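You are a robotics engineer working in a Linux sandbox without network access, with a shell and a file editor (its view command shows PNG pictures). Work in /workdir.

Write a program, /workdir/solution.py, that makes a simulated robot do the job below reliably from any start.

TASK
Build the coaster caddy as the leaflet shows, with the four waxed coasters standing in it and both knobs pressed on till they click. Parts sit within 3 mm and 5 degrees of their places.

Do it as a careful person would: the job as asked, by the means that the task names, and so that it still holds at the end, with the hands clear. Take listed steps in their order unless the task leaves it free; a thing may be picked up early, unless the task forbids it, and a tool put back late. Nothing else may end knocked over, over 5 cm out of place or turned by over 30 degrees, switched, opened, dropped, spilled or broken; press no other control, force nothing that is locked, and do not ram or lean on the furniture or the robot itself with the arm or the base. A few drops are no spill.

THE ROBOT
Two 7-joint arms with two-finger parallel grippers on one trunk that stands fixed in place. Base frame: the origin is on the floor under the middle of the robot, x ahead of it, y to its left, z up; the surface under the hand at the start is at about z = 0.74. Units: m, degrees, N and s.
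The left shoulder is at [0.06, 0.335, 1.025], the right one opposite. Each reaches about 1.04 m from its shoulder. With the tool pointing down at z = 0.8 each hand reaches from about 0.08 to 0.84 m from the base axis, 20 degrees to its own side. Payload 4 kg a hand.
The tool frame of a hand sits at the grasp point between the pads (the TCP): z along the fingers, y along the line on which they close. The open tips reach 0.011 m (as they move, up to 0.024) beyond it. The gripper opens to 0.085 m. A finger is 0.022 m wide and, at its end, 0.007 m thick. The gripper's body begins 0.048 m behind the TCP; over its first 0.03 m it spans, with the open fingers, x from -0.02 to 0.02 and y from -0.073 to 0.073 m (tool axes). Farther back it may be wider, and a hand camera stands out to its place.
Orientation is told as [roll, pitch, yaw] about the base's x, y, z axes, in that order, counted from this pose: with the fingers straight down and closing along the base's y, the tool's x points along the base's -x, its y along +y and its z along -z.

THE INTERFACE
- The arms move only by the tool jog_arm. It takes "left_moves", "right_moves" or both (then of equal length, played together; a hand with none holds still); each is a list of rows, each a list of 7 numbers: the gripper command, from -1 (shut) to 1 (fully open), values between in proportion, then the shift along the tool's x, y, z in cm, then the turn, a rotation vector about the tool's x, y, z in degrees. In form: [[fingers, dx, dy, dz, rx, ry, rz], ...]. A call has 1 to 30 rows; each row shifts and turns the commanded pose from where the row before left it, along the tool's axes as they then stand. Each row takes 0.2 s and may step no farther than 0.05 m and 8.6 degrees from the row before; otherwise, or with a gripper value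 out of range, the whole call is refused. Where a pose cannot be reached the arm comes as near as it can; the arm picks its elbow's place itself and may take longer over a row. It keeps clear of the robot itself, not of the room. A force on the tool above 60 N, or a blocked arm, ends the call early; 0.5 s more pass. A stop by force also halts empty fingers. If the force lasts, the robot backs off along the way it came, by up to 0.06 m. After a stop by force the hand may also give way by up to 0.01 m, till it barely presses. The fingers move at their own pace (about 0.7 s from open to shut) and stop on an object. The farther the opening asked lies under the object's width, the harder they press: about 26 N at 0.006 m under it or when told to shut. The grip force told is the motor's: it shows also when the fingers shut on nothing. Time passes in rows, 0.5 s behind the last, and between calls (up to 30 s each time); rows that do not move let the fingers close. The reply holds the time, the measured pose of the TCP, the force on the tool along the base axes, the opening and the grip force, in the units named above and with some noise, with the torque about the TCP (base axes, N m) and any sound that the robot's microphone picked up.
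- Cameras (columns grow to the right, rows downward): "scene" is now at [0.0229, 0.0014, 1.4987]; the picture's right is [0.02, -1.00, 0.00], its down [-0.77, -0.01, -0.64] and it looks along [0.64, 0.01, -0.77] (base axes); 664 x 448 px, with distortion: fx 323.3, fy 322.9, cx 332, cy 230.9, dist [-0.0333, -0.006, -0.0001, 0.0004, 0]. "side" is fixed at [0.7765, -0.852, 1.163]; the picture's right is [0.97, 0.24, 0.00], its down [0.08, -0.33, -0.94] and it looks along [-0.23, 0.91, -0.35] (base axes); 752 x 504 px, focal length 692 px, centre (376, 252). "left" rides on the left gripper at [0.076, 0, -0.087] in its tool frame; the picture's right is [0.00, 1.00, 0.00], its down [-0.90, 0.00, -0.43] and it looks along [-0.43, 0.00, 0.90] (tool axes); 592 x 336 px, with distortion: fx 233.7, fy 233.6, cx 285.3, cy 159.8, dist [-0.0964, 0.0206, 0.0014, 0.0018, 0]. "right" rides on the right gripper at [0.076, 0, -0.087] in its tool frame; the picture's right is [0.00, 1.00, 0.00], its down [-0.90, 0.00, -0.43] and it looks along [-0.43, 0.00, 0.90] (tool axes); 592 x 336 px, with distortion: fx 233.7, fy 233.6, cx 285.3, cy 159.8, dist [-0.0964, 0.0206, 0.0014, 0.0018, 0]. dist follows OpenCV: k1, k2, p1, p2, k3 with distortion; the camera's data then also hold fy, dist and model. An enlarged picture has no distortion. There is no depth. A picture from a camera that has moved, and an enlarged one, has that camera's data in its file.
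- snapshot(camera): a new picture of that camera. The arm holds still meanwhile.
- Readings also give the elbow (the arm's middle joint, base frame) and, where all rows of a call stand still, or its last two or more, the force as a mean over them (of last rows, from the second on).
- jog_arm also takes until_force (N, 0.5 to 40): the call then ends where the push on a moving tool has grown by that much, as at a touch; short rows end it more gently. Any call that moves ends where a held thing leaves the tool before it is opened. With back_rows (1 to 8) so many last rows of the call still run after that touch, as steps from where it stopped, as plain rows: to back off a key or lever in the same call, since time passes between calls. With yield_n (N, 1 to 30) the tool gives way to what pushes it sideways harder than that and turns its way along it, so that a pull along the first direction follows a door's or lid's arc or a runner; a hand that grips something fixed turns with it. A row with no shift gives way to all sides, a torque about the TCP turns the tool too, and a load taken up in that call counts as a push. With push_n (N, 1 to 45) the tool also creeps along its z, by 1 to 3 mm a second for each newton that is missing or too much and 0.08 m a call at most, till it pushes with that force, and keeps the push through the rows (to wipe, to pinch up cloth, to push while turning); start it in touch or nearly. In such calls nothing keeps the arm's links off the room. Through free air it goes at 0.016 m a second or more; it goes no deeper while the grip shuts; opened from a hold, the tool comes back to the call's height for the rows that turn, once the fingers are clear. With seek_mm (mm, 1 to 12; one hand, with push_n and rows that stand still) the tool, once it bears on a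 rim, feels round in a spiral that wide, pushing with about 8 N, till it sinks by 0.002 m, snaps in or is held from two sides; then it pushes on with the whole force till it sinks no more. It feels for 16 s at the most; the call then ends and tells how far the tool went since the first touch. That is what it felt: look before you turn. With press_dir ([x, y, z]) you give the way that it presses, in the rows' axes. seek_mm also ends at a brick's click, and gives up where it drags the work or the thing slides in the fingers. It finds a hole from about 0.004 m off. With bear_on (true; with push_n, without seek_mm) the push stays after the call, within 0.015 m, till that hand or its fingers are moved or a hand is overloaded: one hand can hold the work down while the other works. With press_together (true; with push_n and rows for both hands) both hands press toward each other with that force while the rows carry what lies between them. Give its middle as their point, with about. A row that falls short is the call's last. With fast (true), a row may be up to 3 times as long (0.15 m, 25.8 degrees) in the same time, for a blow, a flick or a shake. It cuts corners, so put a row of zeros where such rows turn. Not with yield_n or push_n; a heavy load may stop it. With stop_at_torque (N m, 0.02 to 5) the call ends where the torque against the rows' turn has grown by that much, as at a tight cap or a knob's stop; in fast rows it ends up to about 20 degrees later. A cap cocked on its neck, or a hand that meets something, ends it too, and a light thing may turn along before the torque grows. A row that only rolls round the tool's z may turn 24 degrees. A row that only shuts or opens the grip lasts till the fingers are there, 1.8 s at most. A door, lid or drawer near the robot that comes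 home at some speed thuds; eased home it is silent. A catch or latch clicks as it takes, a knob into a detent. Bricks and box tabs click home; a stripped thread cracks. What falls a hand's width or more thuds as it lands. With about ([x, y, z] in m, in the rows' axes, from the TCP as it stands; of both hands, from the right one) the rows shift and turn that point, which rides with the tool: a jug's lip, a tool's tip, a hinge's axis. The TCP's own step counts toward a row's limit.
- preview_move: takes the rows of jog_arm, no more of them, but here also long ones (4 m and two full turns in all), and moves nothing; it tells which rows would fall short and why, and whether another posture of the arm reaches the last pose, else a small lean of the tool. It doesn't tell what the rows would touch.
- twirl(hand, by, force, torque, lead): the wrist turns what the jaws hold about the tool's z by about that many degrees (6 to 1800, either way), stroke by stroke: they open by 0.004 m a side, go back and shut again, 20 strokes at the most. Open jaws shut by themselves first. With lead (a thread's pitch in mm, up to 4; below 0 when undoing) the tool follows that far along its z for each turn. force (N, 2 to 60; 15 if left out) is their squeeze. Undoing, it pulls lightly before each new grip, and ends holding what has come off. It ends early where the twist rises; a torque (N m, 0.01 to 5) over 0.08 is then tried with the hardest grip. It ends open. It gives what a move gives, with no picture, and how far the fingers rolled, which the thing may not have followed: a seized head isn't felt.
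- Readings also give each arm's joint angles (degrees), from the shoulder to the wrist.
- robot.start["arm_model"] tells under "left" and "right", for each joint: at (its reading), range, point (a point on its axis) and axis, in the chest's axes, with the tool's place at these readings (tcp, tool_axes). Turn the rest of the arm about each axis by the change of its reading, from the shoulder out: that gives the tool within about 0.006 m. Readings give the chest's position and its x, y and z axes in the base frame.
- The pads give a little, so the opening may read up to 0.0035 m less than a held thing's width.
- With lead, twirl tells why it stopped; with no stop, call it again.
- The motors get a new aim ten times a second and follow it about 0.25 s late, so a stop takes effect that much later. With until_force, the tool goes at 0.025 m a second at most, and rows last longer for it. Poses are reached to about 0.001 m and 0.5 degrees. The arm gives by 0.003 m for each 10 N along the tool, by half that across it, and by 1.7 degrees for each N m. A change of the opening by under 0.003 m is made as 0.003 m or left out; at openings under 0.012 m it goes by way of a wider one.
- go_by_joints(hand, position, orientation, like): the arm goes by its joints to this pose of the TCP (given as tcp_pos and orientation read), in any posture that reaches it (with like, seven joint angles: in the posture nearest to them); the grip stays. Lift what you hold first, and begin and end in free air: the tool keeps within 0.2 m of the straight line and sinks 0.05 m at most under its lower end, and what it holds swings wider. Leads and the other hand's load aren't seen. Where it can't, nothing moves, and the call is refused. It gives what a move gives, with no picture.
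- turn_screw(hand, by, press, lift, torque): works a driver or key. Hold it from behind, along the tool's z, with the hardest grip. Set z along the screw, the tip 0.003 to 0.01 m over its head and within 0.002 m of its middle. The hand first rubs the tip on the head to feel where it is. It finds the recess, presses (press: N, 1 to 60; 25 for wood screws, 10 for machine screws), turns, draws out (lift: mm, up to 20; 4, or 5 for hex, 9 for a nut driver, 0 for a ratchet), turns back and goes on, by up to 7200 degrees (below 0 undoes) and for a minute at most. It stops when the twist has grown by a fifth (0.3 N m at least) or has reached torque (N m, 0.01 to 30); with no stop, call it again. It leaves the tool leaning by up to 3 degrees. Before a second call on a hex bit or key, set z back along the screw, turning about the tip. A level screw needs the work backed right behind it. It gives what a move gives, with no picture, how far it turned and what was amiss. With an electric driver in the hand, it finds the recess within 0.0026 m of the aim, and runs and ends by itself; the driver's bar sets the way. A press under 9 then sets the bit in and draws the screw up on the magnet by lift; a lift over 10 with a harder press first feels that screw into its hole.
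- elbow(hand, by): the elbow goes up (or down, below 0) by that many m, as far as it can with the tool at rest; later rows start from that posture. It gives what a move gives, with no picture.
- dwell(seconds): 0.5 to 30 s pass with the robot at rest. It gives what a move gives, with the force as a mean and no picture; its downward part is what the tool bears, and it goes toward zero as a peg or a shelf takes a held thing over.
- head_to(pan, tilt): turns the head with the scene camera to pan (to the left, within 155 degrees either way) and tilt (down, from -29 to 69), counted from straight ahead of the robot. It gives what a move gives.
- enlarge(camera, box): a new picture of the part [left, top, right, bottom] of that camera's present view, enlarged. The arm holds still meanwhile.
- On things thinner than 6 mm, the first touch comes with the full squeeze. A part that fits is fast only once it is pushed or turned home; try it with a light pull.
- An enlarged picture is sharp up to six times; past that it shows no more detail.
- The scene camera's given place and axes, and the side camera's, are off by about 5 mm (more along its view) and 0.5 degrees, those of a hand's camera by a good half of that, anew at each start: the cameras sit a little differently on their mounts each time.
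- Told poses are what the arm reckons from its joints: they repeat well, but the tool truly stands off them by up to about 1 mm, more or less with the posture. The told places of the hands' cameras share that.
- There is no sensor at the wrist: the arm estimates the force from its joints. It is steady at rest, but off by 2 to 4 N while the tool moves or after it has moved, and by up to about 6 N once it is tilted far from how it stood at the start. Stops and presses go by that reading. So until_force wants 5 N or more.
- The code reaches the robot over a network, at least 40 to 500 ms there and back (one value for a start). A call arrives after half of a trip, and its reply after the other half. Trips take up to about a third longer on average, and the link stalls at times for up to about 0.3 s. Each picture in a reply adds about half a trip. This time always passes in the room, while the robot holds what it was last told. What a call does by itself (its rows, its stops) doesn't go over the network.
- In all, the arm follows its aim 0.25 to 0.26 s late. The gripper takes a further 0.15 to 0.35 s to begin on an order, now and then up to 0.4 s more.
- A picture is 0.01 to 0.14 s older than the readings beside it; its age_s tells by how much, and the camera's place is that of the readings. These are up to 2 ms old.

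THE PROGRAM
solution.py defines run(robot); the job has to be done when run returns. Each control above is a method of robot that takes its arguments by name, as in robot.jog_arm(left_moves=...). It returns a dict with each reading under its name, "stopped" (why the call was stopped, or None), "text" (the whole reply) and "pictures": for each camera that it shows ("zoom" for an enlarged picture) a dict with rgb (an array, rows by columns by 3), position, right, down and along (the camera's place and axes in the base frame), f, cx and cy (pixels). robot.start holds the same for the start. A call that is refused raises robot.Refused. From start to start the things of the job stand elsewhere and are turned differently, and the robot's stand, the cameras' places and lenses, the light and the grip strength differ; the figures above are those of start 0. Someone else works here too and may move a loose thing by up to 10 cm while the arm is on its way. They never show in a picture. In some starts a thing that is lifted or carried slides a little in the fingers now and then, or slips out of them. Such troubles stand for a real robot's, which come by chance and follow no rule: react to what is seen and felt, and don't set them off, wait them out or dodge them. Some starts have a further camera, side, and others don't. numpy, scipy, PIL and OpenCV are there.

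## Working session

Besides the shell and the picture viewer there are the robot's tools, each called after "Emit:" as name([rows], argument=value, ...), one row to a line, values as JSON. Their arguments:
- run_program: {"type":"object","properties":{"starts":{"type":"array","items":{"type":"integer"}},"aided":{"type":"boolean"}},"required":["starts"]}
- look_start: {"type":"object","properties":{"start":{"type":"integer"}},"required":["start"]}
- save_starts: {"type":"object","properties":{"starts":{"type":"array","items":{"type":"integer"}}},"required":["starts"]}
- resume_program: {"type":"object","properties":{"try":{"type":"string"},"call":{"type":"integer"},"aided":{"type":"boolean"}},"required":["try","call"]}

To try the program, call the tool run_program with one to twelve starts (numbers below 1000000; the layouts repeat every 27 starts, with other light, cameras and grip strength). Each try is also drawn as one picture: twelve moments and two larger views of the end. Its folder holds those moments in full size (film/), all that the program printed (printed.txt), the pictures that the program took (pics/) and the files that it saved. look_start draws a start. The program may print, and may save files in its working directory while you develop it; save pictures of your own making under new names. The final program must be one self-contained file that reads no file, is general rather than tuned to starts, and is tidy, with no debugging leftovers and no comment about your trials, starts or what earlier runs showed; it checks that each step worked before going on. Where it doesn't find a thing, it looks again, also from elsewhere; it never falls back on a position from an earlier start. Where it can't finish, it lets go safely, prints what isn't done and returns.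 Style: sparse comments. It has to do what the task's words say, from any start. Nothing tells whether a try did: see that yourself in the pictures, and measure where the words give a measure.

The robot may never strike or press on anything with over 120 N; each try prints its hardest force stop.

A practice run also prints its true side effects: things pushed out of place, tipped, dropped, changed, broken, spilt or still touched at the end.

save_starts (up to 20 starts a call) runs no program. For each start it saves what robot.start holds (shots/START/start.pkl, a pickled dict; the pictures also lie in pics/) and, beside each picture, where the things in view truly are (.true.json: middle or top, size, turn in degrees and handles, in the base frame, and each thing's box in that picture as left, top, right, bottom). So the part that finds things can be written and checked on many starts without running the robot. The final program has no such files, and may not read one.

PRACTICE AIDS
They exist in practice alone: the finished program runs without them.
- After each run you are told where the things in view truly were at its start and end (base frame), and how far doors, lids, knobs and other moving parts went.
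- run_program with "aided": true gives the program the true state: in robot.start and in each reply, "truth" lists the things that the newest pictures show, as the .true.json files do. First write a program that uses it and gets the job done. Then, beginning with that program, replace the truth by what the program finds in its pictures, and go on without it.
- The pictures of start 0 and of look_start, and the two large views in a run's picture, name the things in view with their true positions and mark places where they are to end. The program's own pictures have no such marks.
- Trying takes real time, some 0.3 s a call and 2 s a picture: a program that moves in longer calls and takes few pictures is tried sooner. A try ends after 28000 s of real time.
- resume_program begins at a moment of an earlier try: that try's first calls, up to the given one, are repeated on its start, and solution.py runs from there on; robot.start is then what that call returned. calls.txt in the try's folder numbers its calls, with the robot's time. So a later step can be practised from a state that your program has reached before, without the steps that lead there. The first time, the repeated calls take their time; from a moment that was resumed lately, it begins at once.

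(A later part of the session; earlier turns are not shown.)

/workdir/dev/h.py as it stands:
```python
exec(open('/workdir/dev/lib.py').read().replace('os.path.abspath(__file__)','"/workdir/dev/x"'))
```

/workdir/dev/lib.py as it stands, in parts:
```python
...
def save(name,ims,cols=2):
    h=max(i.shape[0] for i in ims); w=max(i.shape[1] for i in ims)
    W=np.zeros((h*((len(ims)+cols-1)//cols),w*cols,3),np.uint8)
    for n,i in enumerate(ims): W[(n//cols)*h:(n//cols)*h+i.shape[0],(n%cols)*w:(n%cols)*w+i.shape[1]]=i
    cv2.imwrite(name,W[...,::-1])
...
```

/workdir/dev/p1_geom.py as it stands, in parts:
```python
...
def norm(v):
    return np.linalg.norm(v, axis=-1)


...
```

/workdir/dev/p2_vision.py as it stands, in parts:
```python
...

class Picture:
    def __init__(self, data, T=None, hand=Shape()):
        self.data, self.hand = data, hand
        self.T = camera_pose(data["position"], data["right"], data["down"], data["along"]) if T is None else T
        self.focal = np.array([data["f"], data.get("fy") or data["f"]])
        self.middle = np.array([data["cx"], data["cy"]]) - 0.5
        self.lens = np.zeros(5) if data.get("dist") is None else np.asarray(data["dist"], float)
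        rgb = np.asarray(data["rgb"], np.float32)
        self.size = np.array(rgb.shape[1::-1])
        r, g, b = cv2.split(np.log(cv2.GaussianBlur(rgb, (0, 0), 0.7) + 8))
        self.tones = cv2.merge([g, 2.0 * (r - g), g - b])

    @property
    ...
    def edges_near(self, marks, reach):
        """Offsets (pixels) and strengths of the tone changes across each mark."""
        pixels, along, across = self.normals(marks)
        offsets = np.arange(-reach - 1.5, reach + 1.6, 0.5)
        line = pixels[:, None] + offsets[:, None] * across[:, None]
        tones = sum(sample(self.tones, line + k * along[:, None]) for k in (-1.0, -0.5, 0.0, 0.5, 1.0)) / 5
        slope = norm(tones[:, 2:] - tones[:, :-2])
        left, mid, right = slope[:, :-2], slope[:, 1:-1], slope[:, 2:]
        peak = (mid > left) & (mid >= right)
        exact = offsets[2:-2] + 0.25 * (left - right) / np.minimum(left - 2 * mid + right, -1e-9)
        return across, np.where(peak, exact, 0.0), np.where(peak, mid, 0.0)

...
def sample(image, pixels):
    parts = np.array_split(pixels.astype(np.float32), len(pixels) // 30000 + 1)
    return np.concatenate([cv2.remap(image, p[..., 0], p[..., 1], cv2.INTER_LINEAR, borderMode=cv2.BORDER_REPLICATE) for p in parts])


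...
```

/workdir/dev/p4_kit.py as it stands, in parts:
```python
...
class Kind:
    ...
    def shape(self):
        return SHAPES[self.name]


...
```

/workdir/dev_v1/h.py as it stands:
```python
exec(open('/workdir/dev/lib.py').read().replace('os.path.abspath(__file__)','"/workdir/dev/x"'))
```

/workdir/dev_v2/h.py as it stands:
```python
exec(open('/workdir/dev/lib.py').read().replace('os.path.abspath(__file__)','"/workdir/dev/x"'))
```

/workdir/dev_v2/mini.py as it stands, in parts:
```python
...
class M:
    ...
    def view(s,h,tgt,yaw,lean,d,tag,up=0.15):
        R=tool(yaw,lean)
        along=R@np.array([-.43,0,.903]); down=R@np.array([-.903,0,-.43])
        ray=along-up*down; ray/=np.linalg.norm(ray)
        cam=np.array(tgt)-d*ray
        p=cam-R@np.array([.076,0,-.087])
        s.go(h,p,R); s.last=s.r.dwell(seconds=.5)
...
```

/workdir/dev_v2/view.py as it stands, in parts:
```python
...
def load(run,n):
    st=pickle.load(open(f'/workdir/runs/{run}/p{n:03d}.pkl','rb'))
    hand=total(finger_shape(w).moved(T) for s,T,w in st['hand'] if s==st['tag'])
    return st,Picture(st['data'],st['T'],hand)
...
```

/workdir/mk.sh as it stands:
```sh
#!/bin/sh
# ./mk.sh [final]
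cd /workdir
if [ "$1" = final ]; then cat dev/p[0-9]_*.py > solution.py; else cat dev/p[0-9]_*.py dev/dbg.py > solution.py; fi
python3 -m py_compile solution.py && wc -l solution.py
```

```bash
cd /workdir && cat dev/dbg.py dev/drop.py dev/drop_collect.py dev/lib.py dev/view.py dev/sum.py dev/lg.sh dev/pk.sh dev/x.sh dev/resume.sh; cat tmp/bias.py; tail -8 tmp/plan_all.txt
```

```text
# ---- development hooks (not part of the final program)
import pickle, time, traceback
_L = open("log.txt", "w")
_T0 = time.time()
np.set_printoptions(precision=2, suppress=True, linewidth=220)
def LOG(*a):
    print("%4.0f" % (time.time() - _T0), *a, file=_L, flush=True)
def _show(v): return np.r_[v[:3] * 1000, np.degrees(v[3:])]
def _p(T): return "(%.1f %.1f %.1f | %s)" % (*(T[:3, 3] * 1000), np.round(Rotation.from_matrix(T[:3, :3]).as_euler("xyz", degrees=True), 1))
_N = [0, 0]
_JOB = [None]
class _Spy:
    def __init__(s, robot):
        s._r = robot; s.start = robot.start; s.Refused = robot.Refused; s.truth = robot.start.get("truth")
    def __getattr__(s, name):
        f = getattr(s._r, name)
        def call(**k):
            _N[0] += 1
            try:
                r = f(**k)
            except s.Refused as e:
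                LOG("  #%d" % _N[0], name, "REFUSED", e); raise
            if name == "jog_arm":
                side = "left" if "left_moves" in k else "right"
                extra = {a: b for a, b in k.items() if not a.endswith("moves")}
                known = ("clock", "left_", "right_", "chest", "head", "left joints", "right joints")
                rest = [l for l in r["text"].split("\n") if l.strip() and not l.startswith(known) and not l.startswith("truth")]
                LOG("  #%d t%.0f" % (_N[0], r["clock"]), side[0], len(k[side + "_moves"]), extra or "", r[side + "_tcp_pos"], r[side + "_orientation"], "F", r[side + "_force"], "w", r[side + "_gripper_width"], "J", np.round(r[side + "_joint angles"]).astype(int), "STOP" if r["stopped"] else "", " ".join(rest).replace("the force on the tool changed by as much as was asked; the commanded pose now lies on the row's line, as far along as the tool got", "F")[:400])
            elif name == "preview_move":
                LOG("  #%d" % _N[0], "preview", r["text"][:160].replace("\n", " "))
            elif name in ("snapshot", "enlarge"):
                s.truth = r.get("truth")
                LOG("  #%d" % _N[0], name, k.get("camera"))
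            return r
        return call
def _wrap(cls, name, after):
    f = getattr(cls, name)
    def g(self, *a, **k):
        r = f(self, *a, **k); after(self, r, *a); return r
    setattr(cls, name, g)
def _state(tag, picture):
    job = _JOB[0]; b = job.bench
    st = dict(tag=tag, call=_N[0], data=picture.data, T=picture.T, hand=[(a.side, a.T, a.width) for a in job.arms], base=b.base, fixed=dict(b.fixed), rough=set(b.rough),
              loose=[(p.kind.name, p.T, p.rough) for p in b.loose], fitted=[(p.kind.name, p.T) for p in b.fitted],
              held=job.holding and (job.holding.arm.side, job.holding.part.kind.name, job.holding.G), row=b.row, spot=job.spot, truth=job.robot.truth)
    pickle.dump(st, open("p%03d.pkl" % _N[0], "wb"))
_wrap(Arm, "look", lambda s, r: _state(s.side, r))
_wrap(Job, "overview", lambda s, r, *a: _state("scene", r))
_wrap(Arm, "calibrate", lambda s, r, *a: LOG("calibrate", s.side, round(r, 2), _show(untwist(inverse(CAMERA) @ s.camera))))
_wrap(Job, "choose", lambda s, r, *a: LOG("PLAN", r.part.kind.name, r.arm.side, "cost %.2f" % r.cost, "part", _p(r.part.T), "grip", _p(r.grip.T @ DOWN), "rock %.0f" % gap(r.grip.rock, np.eye(4))[1], "seat", r.seat is not None and _p(r.seat), r.tilt))
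_fit = fit
def fit(pictures, guess, *a, **k):
    r = _fit(pictures, guess, *a, **k)
    import sys
    caller = sys._getframe(1).f_code.co_name
    if caller == "refit": caller = sys._getframe(2).f_code.co_name
    if caller not in ("detect", "<genexpr>", "follow_slide", "tried"):
        LOG("    fit", caller, "sup %.2f m %.2f n %d" % (r.support, r.match, r.seen), "chg", _show(r.change), _p(r.T))
    return r
def _truth(s, r, *a):
    for t in s.robot.truth or []:
        if "caddy" in t["name"] and "leaflet" not in t["name"] or "waxed" in t["name"]:
            b = s.bench.base
            if norm(np.array(t["centre"][:2]) - b[:2, 3]) < 0.09:
                LOG("      true", t["name"], np.round(apply(inverse(b), t["centre"]) * 1000, 1), "yaw", round(wrap(t["yaw"] - heading(b)), 1), "tilt", t["tilt"])
_wrap(Job, "sits_right", _truth)
def _held_truth(s, r, *a):
    arm, part, G = a[0].arm, a[0].part, a[0].G
    mid = {"end piece": 0.071, "rail": 0.011, "coaster": 0.0475, "handle bar": 0.006, "knob": 0.011}[part.kind.name]
    c = apply(arm.T @ G, (0, 0, mid))
    ts = [t for t in s.robot.truth or [] if part.kind.name in t["name"]]
    if ts:
        t = min(ts, key=lambda t: norm(t["centre"] - c))
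        LOG("      HELD true-believed", np.round((t["centre"] - c) @ (arm.T @ G)[:3, :3] * 1000, 1), "tilt", t["tilt"])
_wrap(Job, "sight", _held_truth)
_fs = follow_slide
def follow_slide(picture, shape, P, *a):
    r = _fs(picture, shape, P, *a); d = _show(untwist(inverse(P) @ r))
    LOG("    SLIDE" if abs(d[[0, 2, 4]]).max() > 0.6 else "    held", d); return r
_wrap(Job, "standing", lambda s, r, *a: LOG("      at", r[0], "h %.1f" % (r[1] * 1000)))
_KINDS = {k.name: k for k in STEPS}
def _dump(job):
    b = job.bench
    pickle.dump(dict(base=b.base, fixed=b.fixed, rough=b.rough, row=b.row, keep_off=[(q.planes, q.wire) for q in b.keep_off.solids],
                     loose=[(p.kind.name, p.T, p.rough, p.stray) for p in b.loose], fitted=[(p.kind.name, p.T) for p in b.fitted], spot=job.spot,
                     arms=[(a.camera, a.aim, a.command) for a in job.arms]), open("s%03d.pkl" % _N[0], "wb"))
    LOG("STATE at call", _N[0])
def _restore(job, st):
    b = job.bench
    b.base, b.fixed, b.rough, b.keep_off = st["base"], st["fixed"], st["rough"], Shape([Solid(*q) for q in st["keep_off"]])
    b.row = st["row"]
    job.spot = st.get("spot"); b.loose = [Part(_KINDS[n], *r) for n, *r in st["loose"]]; b.fitted = [Part(_KINDS[n], T) for n, T in st["fitted"]]
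    for a, v in zip(job.arms, st["arms"]): a.camera, a.aim, a.command = v
_fit_one = Job.fit_one
def _fit_one2(self, kind):
    _dump(self); return _fit_one(self, kind)
Job.fit_one = _fit_one2
def _located(s, r, pictures, kind, spot):
    b = s
    LOG("LOCATED", kind.name, r, "loose", [(_p(p.T), np.round(p.middle() * 1000, 1)) for p in b.loose if p.stray], "fitted", len(b.fitted))
    LOG("      truth", [(t["centre"], t.get("yaw"), t.get("tilt")) for t in _JOB[0].robot.truth or [] if kind.name in t["name"]])
_wrap(Bench, "find_stray", _located)
_loc = locate
def locate(*a):
    r = _loc(*a); LOG("  locate", r and "score %.2f match %.2f n %d %s" % (r.score, r.match, r.seen, _p(r.T))); return r
_step = Job.do_step
Job.do_step = lambda self, kind: self.bench.free_seats(kind) and _step(self, kind)
_init = Job.__init__
def _init2(self, robot):
    _JOB[0] = self; _init(self, robot)
Job.__init__ = _init2
_tinit = Trouble.__init__
Trouble.__init__ = lambda s, *a: ("couldn't be taken" in a[0] or LOG("TROUBLE", *a), _tinit(s, *a))[1]
_run = run
def run(robot):
    spy = _Spy(robot)
    _run(spy)
    if _JOB[0].bench.free_seats(KNOB) and spy.truth:
        for cam in ("left", "right", "scene"):
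            r = spy.snapshot(camera=cam)
            LOG("FINAL", cam, [(t["name"], t["centre"], t.get("yaw"), t.get("tilt")) for t in r["truth"] if "caddy" in t["name"] or "waxed" in t["name"]])
    LOG("end")

# forced drops
import zlib
_rng = np.random.default_rng(int(time.time() * 1000) % 1000003)
_DROPS = dict(order=None, takes=0, at=None, done=0)
_DROP_P = np.array(globals().get("_DROP_P", [1, 1, 1, 1, 1.6, 1.6, 1.6, 1.6, 0.7, 0.5, 0.5]), float)
_DROPS["order"] = set(_rng.choice(11, globals().get("_DROP_N", 1), False, _DROP_P / _DROP_P.sum()).tolist())
_take0 = Job.take
def _take1(self, plan):
    _take0(self, plan)
    n = len(self.bench.fitted)
    if n in _DROPS["order"] and plan.seat is not None:
        _DROPS["order"].discard(n); _DROPS["at"] = int(_rng.integers(7, 26))
Job.take = _take1
_move0 = Job.move
def _move1(self, arm, path, **options):
    if not self.holding or _DROPS["at"] is None or len(path) < 6:
        return _move0(self, arm, path, **options)
    k = min(_DROPS["at"], len(path) - 2, 25); _DROPS["at"] = None
    plan = self.holding
    rows = rows_along(arm.aim, path[:k + 2], arm.command)
    for r in rows[k - 1:]: r[0] = 2 * (plan.grip.width + 0.004) / OPEN - 1
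    arm.note(arm.robot.jog_arm(**{arm.side + "_moves": rows})); arm.aim = arm.T
    LOG("DROP", plan.part.kind.name, "row", k, "of", len(path), "held", _p(plan.held()))
    arm.width = 0.0; _DROPS["done"] += 1
    self.check_hold()
Job.move = _move1

def _fs1(self, pictures, kind, spot):
    job = _JOB[0]
    LOG("COLLECT", kind.name, np.round(spot, 3))
    pickle.dump(dict(kind=kind.name, spot=spot, views=sorted(int(f[1:4]) for f in __import__("os").listdir(".") if f[0] == "p" and f.endswith(".pkl"))[-len(pictures):]), open("case.pkl", "wb"))
    _dump(job)
    raise KeyboardInterrupt
Bench.find_stray = _fs1
_run2 = run
def run(robot):
    try: _run2(robot)
    except KeyboardInterrupt: pass
import os,sys,pickle,json,time,glob
_d=os.path.dirname(os.path.abspath(__file__))
for _f in sorted(glob.glob(_d+'/p[0-9]_*.py')): exec(compile(open(_f).read(),_f,'exec'))
np.set_printoptions(precision=2,suppress=True,linewidth=200)
def draw(pic,shapes,screens=None,k=2,cols=((0,255,255),(255,0,255),(255,255,0))):
    im=cv2.resize(np.ascontiguousarray(pic.data['rgb']),None,fx=k,fy=k,interpolation=cv2.INTER_CUBIC)
    for i,s in enumerate(shapes):
        m=pic.visible(s,total(shapes[:i]+shapes[i+1:])+(screens or Shape()))
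        if len(m):
            for u in pic.project(m['at']): cv2.circle(im,tuple(int(round(v*16)) for v in (u+.5)*k-.5),14,cols[i%len(cols)],-1,cv2.LINE_AA,4)
    return im
def save(name,ims,cols=2):
    h=max(i.shape[0] for i in ims); w=max(i.shape[1] for i in ims)
    W=np.zeros((h*((len(ims)+cols-1)//cols),w*cols,3),np.uint8)
    for n,i in enumerate(ims): W[(n//cols)*h:(n//cols)*h+i.shape[0],(n%cols)*w:(n%cols)*w+i.shape[1]]=i
    cv2.imwrite(name,W[...,::-1])
def tcp(r,h):
    ro,pi,ya=r[h+'_orientation']; return pose(r[h+'_tcp_pos'],ya,pi,ro)@DOWN
def show(v): return np.r_[v[:3]*1000,np.degrees(v[3:])]
def truth_of(s):
    out=[]
    for f in sorted(glob.glob(f'/workdir/shots/{s}/pics/*.true.json')):
        for t in json.load(open(f))['things']:
            if not any(u['name']==t['name'] and u['centre']==t['centre'] for u in out): out.append(t)
    return out
def wire(im,pic,shape,k,col=(255,0,255)):
    for s in shape.solids:
        for u in pic.project(s.wire):
            if abs(u).max()<5000: cv2.circle(im,tuple(int(round(v)) for v in (u+.5)*k-.5),1,col,-1)
    return im
class _Rb:
    Refused=KeyError
    def preview_move(s,**k): return {'text':''}
def restored(run,n,layout=0):
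    r=_Rb(); r.start=pickle.load(open(f'/workdir/shots/{layout}/start.pkl','rb'))
    job=Job(r); b=job.bench; st=pickle.load(open(f'/workdir/runs/{run}/s{n:03d}.pkl','rb')); K={k.name:k for k in STEPS}
    b.base, b.fixed, b.rough, b.keep_off = st["base"], st["fixed"], st["rough"], Shape([Solid(*q) for q in st["keep_off"]])
    b.row = st["row"]
    job.spot=st.get("spot"); b.loose = [Part(K[n], *r) for n, *r in st["loose"]]; b.fitted = [Part(K[n], T) for n, T in st["fitted"]]
    for a, v in zip(job.arms, st["arms"]):
        a.camera, a.aim, a.command = v; a.T=a.aim; a.joints=[0]*6+[180-a.winding(a.T)]
    return job
# view.py RUN N [N...]: pictures with the believed world drawn in
exec(open('/workdir/dev/h.py').read())
def load(run,n):
    st=pickle.load(open(f'/workdir/runs/{run}/p{n:03d}.pkl','rb'))
    hand=total(finger_shape(w).moved(T) for s,T,w in st['hand'] if s==st['tag'])
    return st,Picture(st['data'],st['T'],hand)
def shapes_of(st):
    sh=[]
    if st['base'] is not None: sh.append((SHAPES['base']+total(SHAPES[n].moved(T) for n,T in st['fitted'])).moved(st['base']))
    sh.append(total(SHAPES[n].moved(T) for n,T,_ in st['loose'])+total(SHAPES[n].moved(T) for n,T in st['fixed'].items()))
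    if st['held']:
        T=[T for s,T,w in st['hand'] if s==st['held'][0]][0]; sh.append(SHAPES[st['held'][1]].moved(T@st['held'][2]))
    return sh
if __name__=='__main__':
    ims=[]; k=float(os.environ.get('K',2))
    for n in sys.argv[2:]:
        st,p=load(sys.argv[1],int(n)); ims.append(draw(p,[] if os.environ.get('RAW') else shapes_of(st),k=k))
    save('/workdir/tmp/o.png',ims,int(os.environ.get('C',1)))
# sum.py RUNPREFIX: one line per part
import sys,glob,re
for d in sorted(glob.glob('/workdir/runs/%s*'%sys.argv[1]),key=lambda d:int(d.split('start')[1])):
    out=[];cur=None
    for l in open(d+'/log.txt'):
        if ' PLAN ' in l:
            m=re.search(r'PLAN (.*) (left|right) cost',l); cur=[m.group(1)[0].upper()+m.group(2)[0],0,'']; out.append(cur)
        elif cur is None: 
            if 'TROUBLE' in l: out.append(['!'+l.split('TROUBLE')[1].strip(),0,''])
            continue
        elif '   at [' in l: cur[1]+=1
        elif 'SLIDE' in l: cur[2]+='~'
        elif 'TROUBLE' in l: cur[2]+=' !'+l.split('TROUBLE')[1].strip()+'! '
        elif 'heard' in l and 'snap' in l: cur[2]+='*'
        last=l
    print(d.split('/')[-1],' '.join('%s%s%s'%(a,b or '',c) for a,b,c in out),'|',last.strip()[:12])
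#!/bin/sh
# compact view of a log: lg.sh RUN [from] [to]
sed -e 's/ J \[[^]]*\]//' -e 's/ err \[[^]]*\]//' -e 's/  */ /g' -e 's/, /,/g' /workdir/runs/$1/log.txt | sed -n "${2:-1},${3:-\$}p" | cut -c1-${W:-260}
#!/bin/sh
# pk.sh RUN PATTERN [lines]: pecks and checks from the first line that matches
grep -e PLAN -e " at \[" -e SLIDE -e HELD -e "true caddy" -e "true waxed" -e sits_right -e TROUBLE -e "held \[" -e snapshot -e LOCATED -e locate -e DROP -e NOTE /workdir/runs/$1/log.txt | sed -e 's/  */ /g' | cut -c1-170 | awk "/$2/{p=1} p" | sed -e 's/^ *[0-9]* at \[ */[/' | awk '/^\[/{printf "%s ",$0;next}{print "\n"$0}' | grep -v '^$' | head -${3:-40} | cut -c1-${W:-700}
#!/bin/sh
# x.sh FILE: the library plus an experiment
cd /workdir; cat dev/p[0-9]_*.py dev/dbg.py $1 > solution.py; python3 -m py_compile solution.py
#!/bin/sh
# resume.sh RUN CALL [extra file]: dev build that takes up the state saved at that call
cd /workdir; cat dev/p[0-9]_*.py dev/dbg.py > solution.py
python3 - $1 $2 >> solution.py <<'P'
import sys,base64
d=base64.b64encode(open('/workdir/runs/%s/s%03d.pkl'%(sys.argv[1],int(sys.argv[2])),'rb').read()).decode()
print('import base64\n_ST = pickle.loads(base64.b64decode("%s"))\n_N[0] = %d\nJob.survey = lambda self: _restore(self, _ST)'%(d,int(sys.argv[2])))
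P
[ -n "$3" ] && cat $3 >> solution.py
python3 -m py_compile solution.py
exec(open('/workdir/dev/view.py').read().split("if __name__")[0])
import re
old=Picture.edges_near
def new(self, marks, reach):
    pixels, along, across = self.normals(marks)
    offsets = np.arange(-reach - 1.5, reach + 1.6, 0.5)
    line = pixels[:, None] + offsets[:, None] * across[:, None]
    if not hasattr(self,'rgb'): self.rgb=(cv2.GaussianBlur(np.asarray(self.data['rgb'],np.float32),(0,0),0.7)+8)**GAM
    rgb = sum(sample(self.rgb, line + k * along[:, None]) for k in (-1.0, -0.5, 0.0, 0.5, 1.0)) / 5
    mix=lambda v: np.stack([v[...,1],2*(v[...,0]-v[...,1]),v[...,1]-v[...,2]],-1)
    t=mix(np.log(rgb))/GAM; lg=norm(t[:,2:]-t[:,:-2])
    slope = lg*(rgb[:,2:]+rgb[:,:-2]).mean(-1)
    left, mid, right = slope[:, :-2], slope[:, 1:-1], slope[:, 2:]
    peak = (mid > left) & (mid >= right)
    exact = offsets[2:-2] + 0.25 * (left - right) / np.minimum(left - 2 * mid + right, -1e-9)
    return across, np.where(peak, exact, 0.0), np.where(peak, lg[:,1:-1], 0.0)
runs=[d.split('/')[-1] for d in sorted(glob.glob('/workdir/runs/02[34]_*'))]
for name,GAM in (('log',None),('lin',1.0),('g2',2.0)):
    Picture.edges_near=old if GAM is None else new
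    res={}; cams=[]
    for run in runs:
        log=open(f'/workdir/runs/{run}/log.txt').read().split('\n')
        cam={}; oldcam={}
        for side in ('left','right'):
            f=sorted(glob.glob(f'/workdir/runs/{run}/pics/*_{side}.png'))
            v=[l for l in log if 'calibrate '+side in l][0]; v=np.array(re.findall(r'-?\d+\.?\d*',v.split('[')[1]),float)
            oldcam[side]=CAMERA@twist(np.r_[v[:3]*MM,np.radians(v[3:])])
        last=None;done={}
        for l in log:
            m=re.search(r'#(\d+) snapshot (left|right)',l)
            if m:
                last=int(m.group(1))
                if m.group(2) not in cam and os.path.exists(f'/workdir/runs/{run}/p{last:03d}.pkl'):
                    st,p=load(run,last); side=m.group(2); T,w=[(T,w) for s,T,w in st['hand'] if s==side][0]
                    if w>0.084:
                        a=Arm.__new__(Arm); sup=a.calibrate(Picture(st['data'],T@CAMERA)); cam[side]=a.camera
            if 'fit sits_right' in l:
                st,p=load(run,last); side=st['tag']
                if side not in cam: continue
                T=[T for s,T,w in st['hand'] if s==side][0]; p.T=T@cam[side]
                kn,S=st['fitted'][-1]
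                caddy=SHAPES['base']+total(SHAPES[n].moved(Q) for n,Q in st['fitted'][:-1])
                tb=[t for t in st['truth'] if t['name']=='caddy base']
                if not tb or (run=='024_start8' and kn=='rail'): continue
                g=fit([p],Guess(caddy,st['base'],spread(5,5,4,.2,.2,2)),shapes_of(st)[1]+SHAPES[kn].moved(st['base']@S),0.003)
                res.setdefault('base',[]).append(np.r_[((g.T[:3,3]-tb[0]['centre']-(0,0,0.01))@T[:3,:3])*1000,g.match])
                g2=fit([p],Guess(SHAPES[kn],st['base']@S,spread(.7,.7,4,.5,1,.5)),shapes_of(st)[1]+caddy.moved(st['base']))
                res.setdefault(kn,[]).append(np.r_[g2.change[:3]*1000,g2.match])
    print(name)
    for k,v in res.items(): v=np.array(v); print('  ',k,len(v),'mean',v.mean(0),'sd',v.std(0))
19 Er2.0[-22 11/12 h51 n23/23 c0] **shift end piece** El1.6[-12 12/12 h117 n30/30 c0] Rl0.9[0 12/12 h83 n30/31 c0] Rr3.5[-12r18 11/12 h83 n52/53 c0] Cl3.0[20 9/3 h76 n19/20 c0] Cl5.0[20 9/0 h76 n23/24 c0] Cl5.2[20 9/0 h76 n31/32 c0] Cl5.3[20 12/0 h76 n21/33 c0] Hl2.0[12 12/12 h192 n34/34 c0] Kr2.1[0 12/4 h198 n28/28 c0] Kr3.6[24 12/2 h198 n38/38 c0] 27s
20 Er0.6[0 10/12 h51 n31/31 c0] Er0.6[0 12/12 h51 n25/25 c0] Rl0.6[0 12/12 h83 n20/21 c0] Rl1.6[0 8/12 h191 n44/44 c0] Cl2.4[20 9/3 h76 n39/40 c0] Cl4.3[20 9/0 h76 n40/41 c0] Cl4.3[20 10/0 h76 n43/44 c0] Cl4.4[20 12/0 h76 n40/52 c0] Hr1.0[0 8/12 h192 n27/27 c0] Kr1.8[0 12/4 h198 n30/30 c0] Kl2.7[0 12/4 h198 n41/41 c0] 40s
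21 Er0.6[0 10/12 h51 n24/24 c0] Er0.6[0 12/12 h51 n25/25 c0] Rr0.7[0 12/12 h83 n21/22 c0] Rr1.4[0 7/12 h191 n32/32 c0] Cr2.4[20 9/3 h76 n28/29 c0] Cl4.3[20 9/0 h76 n34/35 c0] Cl4.3[20 9/0 h76 n41/42 c0] Cl4.3[20 12/0 h76 n35/47 c0] Hr0.9[0 12/12 h192 n43/43 c0] Kr1.9[0 11/4 h198 n39/39 c0] Kr2.6[12 12/3 h198 n35/35 c0] 36s
22 Er1.8[-32 11/12 h51 n27/27 c0] Er1.8[-32 12/12 h51 n20/20 c0] Rr0.7[0 12/12 h83 n26/27 c0] Rl2.6[-12 5/12 h191 n46/46 c0] Cl2.6[20 9/3 h77 n32/33 c0] Cr5.9[-20 9/0 h76 n41/42 c0] Cr5.9[-20 9/0 h76 n47/48 c0] Cr6.0[-20 12/0 h76 n42/54 c0] Hl1.8[-24 12/12 h192 n23/23 c0] Kl2.7[12 12/3 h198 n24/24 c0] Kr3.1[24 12/2 h198 n26/26 c0] 37s
23 Er0.7[0 10/12 h51 n21/21 c0] Er0.7[0 12/12 h51 n28/28 c0] Rl0.7[0 12/12 h83 n28/29 c0] Rl2.8[0r9 7/12 h83 n59/63 c0] Cr2.5[20 9/3 h76 n21/22 c0] Cr4.4[20 9/0 h76 n24/25 c0] Cr4.6[20 10/0 h76 n29/30 c0] Cr4.5[20 12/0 h119 n33/34 c0] Hr1.1[0 9/12 h192 n46/46 c0] Kr1.9[0 11/4 h198 n36/36 c0] Kl2.1[0 12/4 h198 n25/25 c0] 54s
24 Er0.5[0 10/12 h51 n31/31 c0] Er0.5[0 12/12 h51 n24/24 c0] Rr0.8[0 12/12 h83 n27/28 c0] Rr2.0[0r9 11/12 h191 n42/42 c0] Cl2.4[20 9/3 h76 n39/40 c0] Cl4.3[20 9/0 h76 n40/41 c0] Cl4.5[10 10/0 h76 n44/45 c0] Cl4.6[10 12/-1 h76 n40/52 c0] Hr0.7[0 12/12 h192 n24/24 c0] Kl2.1[0 11/4 h198 n35/35 c0] Kl2.4[0 12/4 h198 n25/25 c0] 45s
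25 Er0.6[0 10/12 h51 n27/27 c0] Er0.5[0 12/12 h51 n20/20 c0] Rl0.6[0 12/12 h83 n33/34 c0] Rr2.9[0r18 12/12 h191 n47/47 c0] Cl2.4[20 9/3 h76 n42/43 c0] Cl4.3[20 9/0 h76 n43/44 c0] Cl4.4[20 10/0 h76 n48/49 c0] Cl4.4[20 12/0 h76 n43/55 c0] Hr0.8[0 12/12 h192 n23/23 c0] Kr1.8[0 12/4 h198 n29/29 c0] Kr1.8[0 12/4 h198 n28/28 c0] 42s
26 Er0.5[0 10/12 h51 n27/27 c0] Er0.6[0 12/12 h51 n20/20 c0] Rr0.7[0 12/12 h83 n28/29 c0] Rr2.9[0r18 10/12 h191 n40/40 c0] Cl2.4[20 9/3 h76 n32/33 c0] Cl4.2[20 9/0 h76 n37/38 c0] Cr4.4[20 10/0 h76 n42/43 c0] Cr4.5[20 12/0 h119 n46/47 c0] Hr1.1[12 12/12 h192 n38/38 c0] Kl2.0[0 12/4 h198 n30/30 c0] Kl2.4[0 12/4 h198 n28/28 c0] 93s
```

View /workdir/start0/pics/000_scene.png

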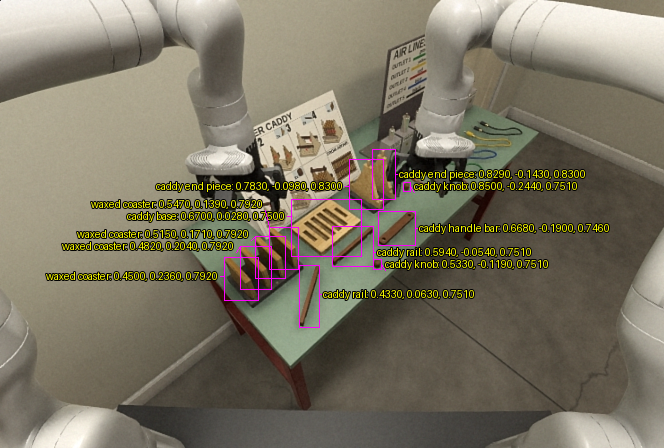

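```bash
cd /workdir && cp -r dev dev_v3 && python3 - <<'E'
import re
p='dev/p2_vision.py'; s=open(p).read()
s=s.replace('''        rgb = np.asarray(data["rgb"], np.float32)
        self.size = np.array(rgb.shape[1::-1])
        r, g, b = cv2.split(np.log(cv2.GaussianBlur(rgb, (0, 0), 0.7) + 8))
        self.tones = cv2.merge([g, 2.0 * (r - g), g - b])
''','''        self.rgb = cv2.GaussianBlur(np.asarray(data["rgb"], np.float32), (0, 0), 0.7) + 8
        self.size = np.array(self.rgb.shape[1::-1])
        self.tones = tones_of(self.rgb)
''')
s=s.replace('''class Picture:
''','''def tones_of(rgb):
    """Brightness, redness and yellowness, such that their differences don't depend on the light."""
    r, g, b = np.moveaxis(np.log(rgb), -1, 0)
    return np.stack([g, 2 * (r - g), g - b], -1)


class Picture:
''')
s=s.replace('''        tones = sum(sample(self.tones, line + k * along[:, None]) for k in (-1.0, -0.5, 0.0, 0.5, 1.0)) / 5
        slope = norm(tones[:, 2:] - tones[:, :-2])
        left, mid, right''','''        rgb = sum(sample(self.rgb, line + k * along[:, None]) for k in (-1.0, -0.5, 0.0, 0.5, 1.0)) / 5
        tones = tones_of(rgb)
        change = norm(tones[:, 2:] - tones[:, :-2])
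        slope = change * (rgb[:, 2:] + rgb[:, :-2]).mean(-1)
        left, mid, right''')
s=s.replace('''np.where(peak, exact, 0.0), np.where(peak, mid, 0.0)''','''np.where(peak, exact, 0.0), np.where(peak, change[:, 1:-1], 0.0)''')
open(p,'w').write(s)
E
./mk.sh; python3 dev/sum.py 02[234]; ls runs | tr '\n' ' '
```

```text
1874 solution.py
024_start0 Er2 Er2 Rr !the rail slipped out!  | 133 STATE at
024_start1 Er2 Er2 Rr8 Rr8 Cr !the coaster slipped out!  | 219 STATE at
024_start3 Er2 Er2 Rr7 Rr14 Cr4 Cr4 Cr !the coaster slipped out!  | 325 STATE at
024_start4 Er2 Er5 Rr30 Rr !the rail slipped out!  | 219 STATE at
024_start5 Er2 Er2 Rr8 Rr !the rail slipped out!  | 171 STATE at
024_start6 Er2 Er3 Rr12 Rr5 Cl4~ Cl !the coaster slipped out!  | 274 STATE at
024_start7 Er2 Er2~ Rr22 Rr5 Cr5 Cr !the coaster slipped out!  | 277 STATE at
024_start8 Er2 Er2 Rr5~ Rr46~ Cr !the coaster slipped out!  | 298 STATE at
024_start9 Er !the end piece slipped out!  | 73 STATE at 
024_start10 Er2 Er !the end piece slipped out!  | 99 STATE at 
024_start11 Er2 Er2 Rr6 Rr16 Cr5 Cr123~~~ !the coaster didn't go home!  Cr | 477 STATE at
024_start12 Er2 Er2 Rr5 Rr5 Cr6~~ Cr5 Cr4 Cr !the coaster slipped out!  | 320 STATE at
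023_start55 !the end piece couldn't be taken Er2~ Er2 !the rail couldn't be taken!  Rr6 Rr16 !the coaster couldn't be taken!  Cr5 Cr5 Cr6 Cr6 !the handle bar couldn't be taken!  Hr2 !the knob couldn't be taken!  Kr10~* Kr5~* | 539 end
022_start55 Er2 Er2 Rr7 Rr12 Cr4 Cr5 Cr3~ Cr5 Hr2 !the knob can't be reached!  | 391 end
023_start57 !the end piece couldn't be taken Er2 !the end piece doesn't sit right!  !the end piece wasn't found!  Er123 !the end piece didn't go home!  !the end piece wasn't found!  Er~ !the caddy isn't where it was!  !the base wasn't found!  El !the base wasn't found!  !the base wasn't found!  El !the base wasn't found!  !the base wasn't found!  El !the base wasn't found!  | 697 end
022_start57 Er2 Er2 Rr10 Rr14~ Cr19 Cr3 Cr5 Cl !the coaster slipped out!  | 379 end
022_start58 Er3 Er2 Rr5 Rr20 Cr7~ Cr17 Cr30 Cl3 Hr2 Kr8* Kr3* | 578 end
023_start58 !the end piece couldn't be taken Er3 Er2~ !the rail couldn't be taken!  Rr5 Rr8 !the coaster couldn't be taken!  Cr8~~ Cr5 Cr6 Cl4 !the handle bar couldn't be taken!  Hl2~ !the knob couldn't be taken!  Kl2* Kr13~* | 533 end
022_start59 Er2 Er2 Rr6 Rr5 Cr3 Cr3 Cl3 Cl3 Hl2 Kl2* Kr2* | 444 end
023_start60 !the end piece couldn't be taken Er2 Er2 !the rail couldn't be taken!  Rr9 Rr14~ !the coaster couldn't be taken!  Cl8 Cl4 Cl4 Cl4 !the handle bar couldn't be taken!  Hr2 !the knob couldn't be taken!  Kr2* Kr17~* | 554 end
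022_start60 Er2 Er2~ Rr5 Rr5 Cl8 Cl3 Cl5 Cl3 Hr2 Kr2* Kr3* | 464 end
022_start61 Er2 Er2 Rr8 Rr6 Cr5 Cr7 Cr4~ Cr4 Hr2 Kr5~* Kr6~* | 496 end
022_start62 Er2 Er2 Rr11 Rr6 Cr3 Cr5 Cl3 Cl !the coaster slipped out!  | 336 end
022_start63 Er2 Er2 Rr6 Rr5 Cr3 Cr6 Cr !the coaster slipped out!  | 268 end
022_start64 Er2 Er2 Rr6 Rr6~ Cr4 Cr !the coaster slipped out!  | 235 end
022_start65 Er2 Er2~ Rr6 Rr7 Cr4 Cr5 Cr13 Cl7 Hl2~ Kl3~* Kr19~* | 518 end
022_start66 Er2 Er2 Rr9 Rr6 Cr3 Cr3 Cr5 Cr3 Hr2 Kr !the fingers didn't close on the knob!  | 395 end
022_start67 Er2 Er2 Rr5 Rr24 Cr4 Cr3 Cr8 Cr7 Hr2 Kr2* Kr8~* | 530 end
003_start1 004_start1 005_start1 006_start1 007_start1 008_start1 009_start1 010_start27 010_start48 011_start28 011_start29 011_start30 011_start31 011_start32 011_start33 011_start34 011_start35 011_start36 011_start37 011_start38 011_start39 012_start3 013_start3 014_start3 015_start3 016_start3 017_start3 017_start5 018_start3 019_start3 020_start10 020_start4 020_start6 020_start7 020_start8 020_start9 021_start7 022_start55 022_start57 022_start58 022_start59 022_start60 022_start61 022_start62 022_start63 022_start64 022_start65 022_start66 022_start67 023_start55 023_start57 023_start58 023_start60 024_start0 024_start1 024_start10 024_start11 024_start12 024_start3 024_start4 024_start5 024_start6 024_start7 024_start8 024_start9 
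```

```bash
cd /workdir && for r in 020_start4 022_start57 022_start62 022_start63 022_start64; do echo == $r; n=$(grep -n "slipped out" runs/$r/log.txt | head -1 | cut -d: -f1); W=330 dev/lg.sh $r $((n-7)) $((n+1)); done; ls runs/022_start62 runs/022_start62/film | head -60
```

```text
== 020_start4
 72 fit check_base sup 0.85 n 542 chg [ 0.38 -0.07 -0.36 -0.05 0.02 0.03] (528.8 -88.8 759.6 | [-0.1 0. 0. ])
 72 fit check_part sup 0.90 n 105 chg [ 0.64 -0.54 0.48 -0.02 -0.08 0.19] (535.0 -286.5 760.5 | [-0. -0.1 0.2])
 72 fit check_part sup 0.88 n 26 chg [ 0.47 0.56 -0.43 0.01 0.01 0. ] (500.1 54.7 739.6 | [0. 0. 0.])
 73 #33 t63 r 4 [0.5348,-0.2867,0.9676] [0.0,0.1,0.2] F [0.2,-0.1,0.3] w 0.0276 
 75 #34 t67 r 17 {'until_force': 10} [0.5349,-0.2866,0.8824] [0.0,0.1,0.2] F [-1.0,-0.6,1.0] w 0.0276 
 76 #35 t68 r 2 [0.5349,-0.2869,0.8823] [0.0,0.1,0.2] F [-1.1,-0.4,0.9] w 0.012 
 81 #36 t72 r 24 [0.5335,-0.2265,1.0829] [-0.2,0.2,0.2] F [-0.4,1.2,0.5] w 0.0 STOP heard: thud stopped in row 18 (right hand): the held thing left the tool; the commanded pose is now the measured one
 81 TROUBLE the end piece slipped out
 82 #37 snapshot left
== 022_start57
 369 #190 snapshot left
 369 fit check_base sup 0.74 n 220 chg [-1.84 -1.34 -0.14 -0.07 0.06 0.26] (525.1 -45.3 759.9 | [-0.1 0.1 0.3])
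 370 fit check_part sup 1.00 n 92 chg [ 0.4 0.73 -0.45 0.05 0.11 -0.3 ] (534.6 298.5 744.6 | [ 0. 0.1 -0.3])
 371 #191 t436 l 4 [0.4915,0.2986,0.9086] [0.0,-20.1,-0.2] F [1.5,0.0,1.1] w 0.0316 
 372 #192 t439 l 13 {'until_force': 10} [0.491,0.2979,0.8475] [0.0,-20.1,-0.7] F [-2.7,-1.3,-1.1] w 0.0316 
 373 #193 t440 l 2 [0.4916,0.2981,0.8481] [0.0,-20.1,-0.7] F [-2.7,-2.2,-0.9] w 0.0152 
 376 #194 t444 l 27 [0.4986,0.2527,0.8906] [-11.5,-14.4,32.2] F [-1.4,-1.8,1.0] w 0.0 STOP stopped in row 12 (left hand): the held thing left the tool; the commanded pose is now the measured one
 376 TROUBLE the coaster slipped out
 377 #195 snapshot left
== 022_start62
 325 fit check_base sup 0.83 n 332 chg [ 0.77 -0.93 -0.29 0. -0.03 -0.04] (404.1 -168.8 759.7 | [ 0. -0. -0.])
 325 fit check_part sup 0.99 n 93 chg [-0.17 2.13 0.35 0.05 -0.08 -0.15] (435.6 149.5 745.4 | [ 0. -0.1 -0.1])
 326 #176 t401 l 4 [0.3921,0.1496,0.9827] [0.1,-19.9,-0.1] F [-0.9,0.6,-1.2] w 0.0311 
 329 #177 t408 l 27 {'until_force': 10} [0.3906,0.1497,0.8527] [0.2,-19.9,-0.1] F [0.1,0.1,0.3] w 0.0311 
 329 #178 t409 l 1 {'until_force': 10} [0.3903,0.1498,0.8483] [0.1,-19.9,-0.1] F [-1.0,1.3,-1.3] w 0.0311 
 330 #179 t410 l 2 [0.3904,0.1498,0.8484] [0.2,-19.9,0.0] F [-0.9,1.3,-1.2] w 0.0152 
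 333 #180 t415 l 27 [0.4177,0.023,0.8821] [2.3,-20.1,24.0] F [-2.2,1.7,-2.0] w 0.0 STOP stopped in row 20 (left hand): the held thing left the tool; the commanded pose is now the measured one
 333 TROUBLE the coaster slipped out
 334 #181 snapshot left
== 022_start63
 259 #140 snapshot right
 259 fit check_base sup 0.83 n 801 chg [-0.21 0.32 -0.4 -0.01 0.3 0.08] (528.8 -96.2 759.6 | [-0. 0.3 0.1])
 259 fit check_part sup 1.00 n 93 chg [ 0.8 2.88 0.25 -0.07 -0.06 -0.33] (534.7 152.2 745.2 | [-0.1 -0.1 -0.3])
 260 #141 t294 r 4 [0.4912,0.1534,0.9571] [0.0,-19.9,-0.7] F [1.3,-0.7,-0.8] w 0.0307 
 262 #142 t299 r 23 {'until_force': 10} [0.4925,0.1524,0.8477] [0.0,-19.9,-0.2] F [-0.4,1.3,-0.9] w 0.0307 
 263 #143 t300 r 2 [0.4925,0.1524,0.8476] [0.0,-19.9,-0.2] F [-0.4,1.4,-0.9] w 0.0147 
 265 #144 t304 r 26 [0.5013,0.0831,0.9148] [-1.0,-15.6,-41.0] F [0.9,0.1,-0.8] w 0.0 STOP stopped in row 14 (right hand): the held thing left the tool; the commanded pose is now the measured one
 265 TROUBLE the coaster slipped out
 266 #145 snapshot left
== 022_start64
 226 #121 snapshot right
 226 fit check_base sup 0.79 n 669 chg [-0.24 -0.64 -0.26 -0.1 -0.41 -0.04] (547.2 -14.3 759.7 | [-0.1 -0.4 -0. ])
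 226 fit check_part sup 0.95 n 93 chg [ 0.57 1.75 -0.14 -0.06 0.06 -0.32] (534.8 207.4 744.9 | [-0.1 0.1 -0.3])
 227 #122 t269 r 4 [0.4915,0.2076,0.9565] [0.3,-19.9,-0.2] F [-2.0,-0.9,1.6] w 0.0307 
 229 #123 t274 r 22 {'until_force': 10} [0.4912,0.2077,0.846] [-0.2,-19.9,0.0] F [-0.9,-0.2,0.7] w 0.0307 
 230 #124 t275 r 2 [0.4914,0.208,0.8468] [-0.2,-19.9,0.0] F [-1.0,-0.8,1.9] w 0.0148 
 232 #125 t278 r 27 [0.4663,0.1555,0.8792] [-0.1,-20.1,0.0] F [-1.6,-1.3,-0.1] w 0.0 STOP stopped in row 11 (right hand): the held thing left the tool; the commanded pose is now the measured one
 232 TROUBLE the coaster slipped out
 233 #126 snapshot left
runs/022_start62:
calls.txt
film
film.png
log.txt
p007.pkl
p012.pkl
p020.pkl
p027.pkl
p032.pkl
p039.pkl
p046.pkl
p051.pkl
p060.pkl
p076.pkl
p081.pkl
p090.pkl
p101.pkl
p106.pkl
p113.pkl
p121.pkl
p126.pkl
p134.pkl
p144.pkl
p151.pkl
p157.pkl
p162.pkl
p170.pkl
p175.pkl
pics
printed.txt
s007.pkl
s027.pkl
s046.pkl
s076.pkl
s101.pkl
s121.pkl
s144.pkl
s170.pkl
solution.py

runs/022_start62/film:
00_0s.png
01_26s.png
02_43s.png
03_69s.png
04_93s.png
05_122s.png
06_151s.png
07_191s.png
08_240s.png
09_303s.png
10_358s.png
11_416s.png
```

```bash
cd /workdir && for d in runs/02[0-4]_*; do awk -v r=$(basename $d) '/ PLAN /{k=$3; n++} /SLIDE/{s=$0; sub(/.*SLIDE/,"",s); pend=s; next} /HELD true/{ if(pend!=""){h=$0; sub(/.*believed/,"",h); print r, n, k, pend, "| true-bel", h; pend=""} else {h=$0; sub(/.*believed \[/,"",h); sub(/\].*/,"",h); split(h,a," "); if (a[1]^2+a[2]^2+a[3]^2>6) print r,n,k,"MISSED",h} }' $d/log.txt; done | sed -e 's/  */ /g'
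```

```text
020_start10 6 coaster MISSED -3.2 0.1 -3.4
020_start10 6 coaster MISSED -3.1 0.7 -4. 
020_start10 6 coaster MISSED -9.8 -0.2 -6.8
020_start10 6 coaster MISSED -16.3 -0. -10.2
020_start7 8 coaster MISSED -2.4 0.2 -2.8
020_start7 10 knob MISSED 1.7 0.5 2. 
020_start8 2 end MISSED -0.1 -0.1 -6.9
020_start8 2 end MISSED -0.1 0.1 -6.7
020_start8 2 end MISSED -0.7 0.3 -6.1
020_start8 2 end MISSED -0.1 0.4 -4.9
021_start7 1 coaster MISSED -2.1 -0.3 -1.3
021_start7 1 coaster MISSED -2.9 -0. -1.4
021_start7 1 coaster MISSED -2.4 -0.1 -0.8
021_start7 1 coaster MISSED -3. 0.5 -1.8
022_start55 7 coaster [ 1.34 0.58 -1.61 0.28 0.55 -0.06] | true-bel [-0.1 -1. 1.6] tilt 92
022_start57 4 rail [-1.08 0.07 -2.53 0.02 -0.64 -0.08] | true-bel [ 0.8 -0.6 -0.3] tilt 2
022_start58 5 coaster [ 0.51 -0.19 -6.24 -0.03 -0.49 -0.01] | true-bel [-0.4 -0.5 3.9] tilt 92
022_start60 2 end [-2.48 -0.47 -3.82 -0.21 1.39 -0.08] | true-bel [-0.1 -0.1 2.4] tilt 0
022_start61 7 coaster [-0.19 0.03 -4.53 -0.01 0.72 0.07] | true-bel [-1.1 0.1 2.7] tilt 92
022_start61 10 knob [ 0.13 -0.67 -2.95 -0. -0.01 0. ] | true-bel [ 0.1 -2.3 3.4] tilt 0
022_start61 11 knob [ 0.12 0.36 -3.46 -0. -0.03 0. ] | true-bel [ 0.1 -2. 3.5] tilt 0
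022_start62 3 rail MISSED 2.5 -0.8 -0.4
022_start64 4 rail [ 0.83 -0.06 -3.24 0.01 -0.11 0.12] | true-bel [ 0.3 -0.2 1. ] tilt 3
022_start65 2 end [-0.11 0.03 -9.11 0.02 0.53 -0.03] | true-bel [-1.1 -0.4 1.6] tilt 0
022_start65 9 handle [-0.08 0.08 -4.04 -0.05 -0.69 -0.09] | true-bel [-0.9 -0.3 0.9] tilt 0
022_start65 10 knob [-0.45 0.79 -4.21 -0.03 0.05 -0. ] | true-bel [ 1.3 -2.4 3.8] tilt 0
022_start65 11 knob [ 1.87 -1.18 -3.65 -0.01 0.01 0. ] | true-bel [-3. 1.6 3.7] tilt 0
022_start67 11 knob [-0.84 -1.41 -2.89 -0. -0. 0. ] | true-bel [1.7 2.7 2.8] tilt 0
023_start55 1 end [-0.29 0.14 -2.85 0. 0.8 -0.02] | true-bel [-0.2 -0.5 1.4] tilt 0
023_start55 10 knob [-1.8 -0.08 -3.63 -0.01 -0. -0. ] | true-bel [ 1.4 -0.3 3.6] tilt 0
023_start55 11 knob [ 1.28 -0.72 -4.23 -0.01 0. -0. ] | true-bel [-1.4 1. 4.5] tilt 0
023_start58 2 end [ 0.35 0.42 -6.45 0.17 0.05 -0.04] | true-bel [ 0.1 -0. 0.1] tilt 0
023_start58 5 coaster [-1.13 -0.09 -7.04 0.01 0.93 -0. ] | true-bel [-1.2 0.1 3.8] tilt 92
023_start58 5 coaster [ 4.46 -0.18 2.05 0. -2.82 -0.11] | true-bel [-1.3 0.2 3.6] tilt 92
023_start58 9 handle [ 0.53 0.03 -4.22 0.01 -0.57 0.14] | true-bel [-0.7 -0.7 1.7] tilt 0
023_start58 11 knob [-1.47 -2.38 -2.84 0. 0. -0. ] | true-bel [1.1 1.6 2.3] tilt 0
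023_start60 4 rail [ 2.21 -0.17 -8.9 0. -7.75 -0.01] | true-bel [-0.5 0.1 9.2] tilt 3
023_start60 4 rail MISSED -0.2 0.1 9.6
023_start60 4 rail MISSED 0.5 0.2 9.4
023_start60 11 knob [ 2.15 -1.34 -3.39 0.01 -0. -0. ] | true-bel [-2.2 1.5 3.3] tilt 0
024_start11 1 end MISSED 1.7 -1.5 -1.4
024_start11 6 coaster [-11.24 -0.35 -9.56 -0.1 6.85 0.02] | true-bel [-52. -4.5 -22.8] tilt 88
024_start11 6 coaster [ 4.2 -0.22 2.19 -0.01 -2.61 -0.04] | true-bel [-71.3 -1.6 -14.8] tilt 90
024_start11 6 coaster [-18.82 -0.16 -7.28 -0.04 11.07 0.03] | true-bel [ 21.7 24.9 -59.9] tilt 90
024_start11 6 coaster MISSED -0.5 23.7 -71.3
024_start11 6 coaster MISSED -0.8 24.7 -70.9
024_start12 1 end MISSED 2. -0.4 -1.7
024_start12 5 coaster [ 1.04 -0.32 -3.83 -0.11 -0.34 -0.07] | true-bel [-0.6 -0.2 2.2] tilt 92
024_start12 5 coaster [-2.72 -0.18 3.62 -0.06 1.87 -0.03] | true-bel [2.2 0.2 0.3] tilt 92
024_start6 5 coaster [-3.86 0.3 -3.29 0.15 3.37 0.02] | true-bel [-0.1 0.4 0.8] tilt 92
024_start7 2 end [-0.39 0.5 -5.53 0.14 0.55 0.1 ] | true-bel [ 0.4 -0.5 -1.3] tilt 0
024_start8 3 rail [ 0.39 0.26 -5.52 0.01 0.46 0.14] | true-bel [ 8.2 -0.6 6.1] tilt 3
024_start8 3 rail MISSED 7.3 -0.6 6.3
024_start8 4 rail [-0. 0.46 -9.94 -0.04 2.85 -0.29] | true-bel [-0.3 -0.1 9.4] tilt 10
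024_start8 4 rail MISSED -0.1 -0.5 9.4
```

```bash
cd /workdir && cat > tmp/held.py <<'E'
exec(open('/workdir/dev/view.py').read().split("if __name__")[0])
ims=[]
for run in sys.argv[1:]:
    seen={}
    for f in sorted(glob.glob(f'/workdir/runs/{run}/p[0-9]*.pkl')):
        n=int(f[-7:-4]); st,p=load(run,n)
        if st['held'] and seen.get(st['held'][1],0)<2:
            seen[st['held'][1]]=seen.get(st['held'][1],0)+1
            im=np.ascontiguousarray(p.data['rgb'][60:336,205:365]); im=cv2.resize(im,None,fx=1.8,fy=1.8,interpolation=cv2.INTER_CUBIC)
            cv2.putText(im,'%d'%n,(4,20),0,0.7,(255,255,0),2); ims.append(im)
save('/workdir/tmp/o.png',ims,5)
E
python3 tmp/held.py 023_start58
```

```text
(no output)
```

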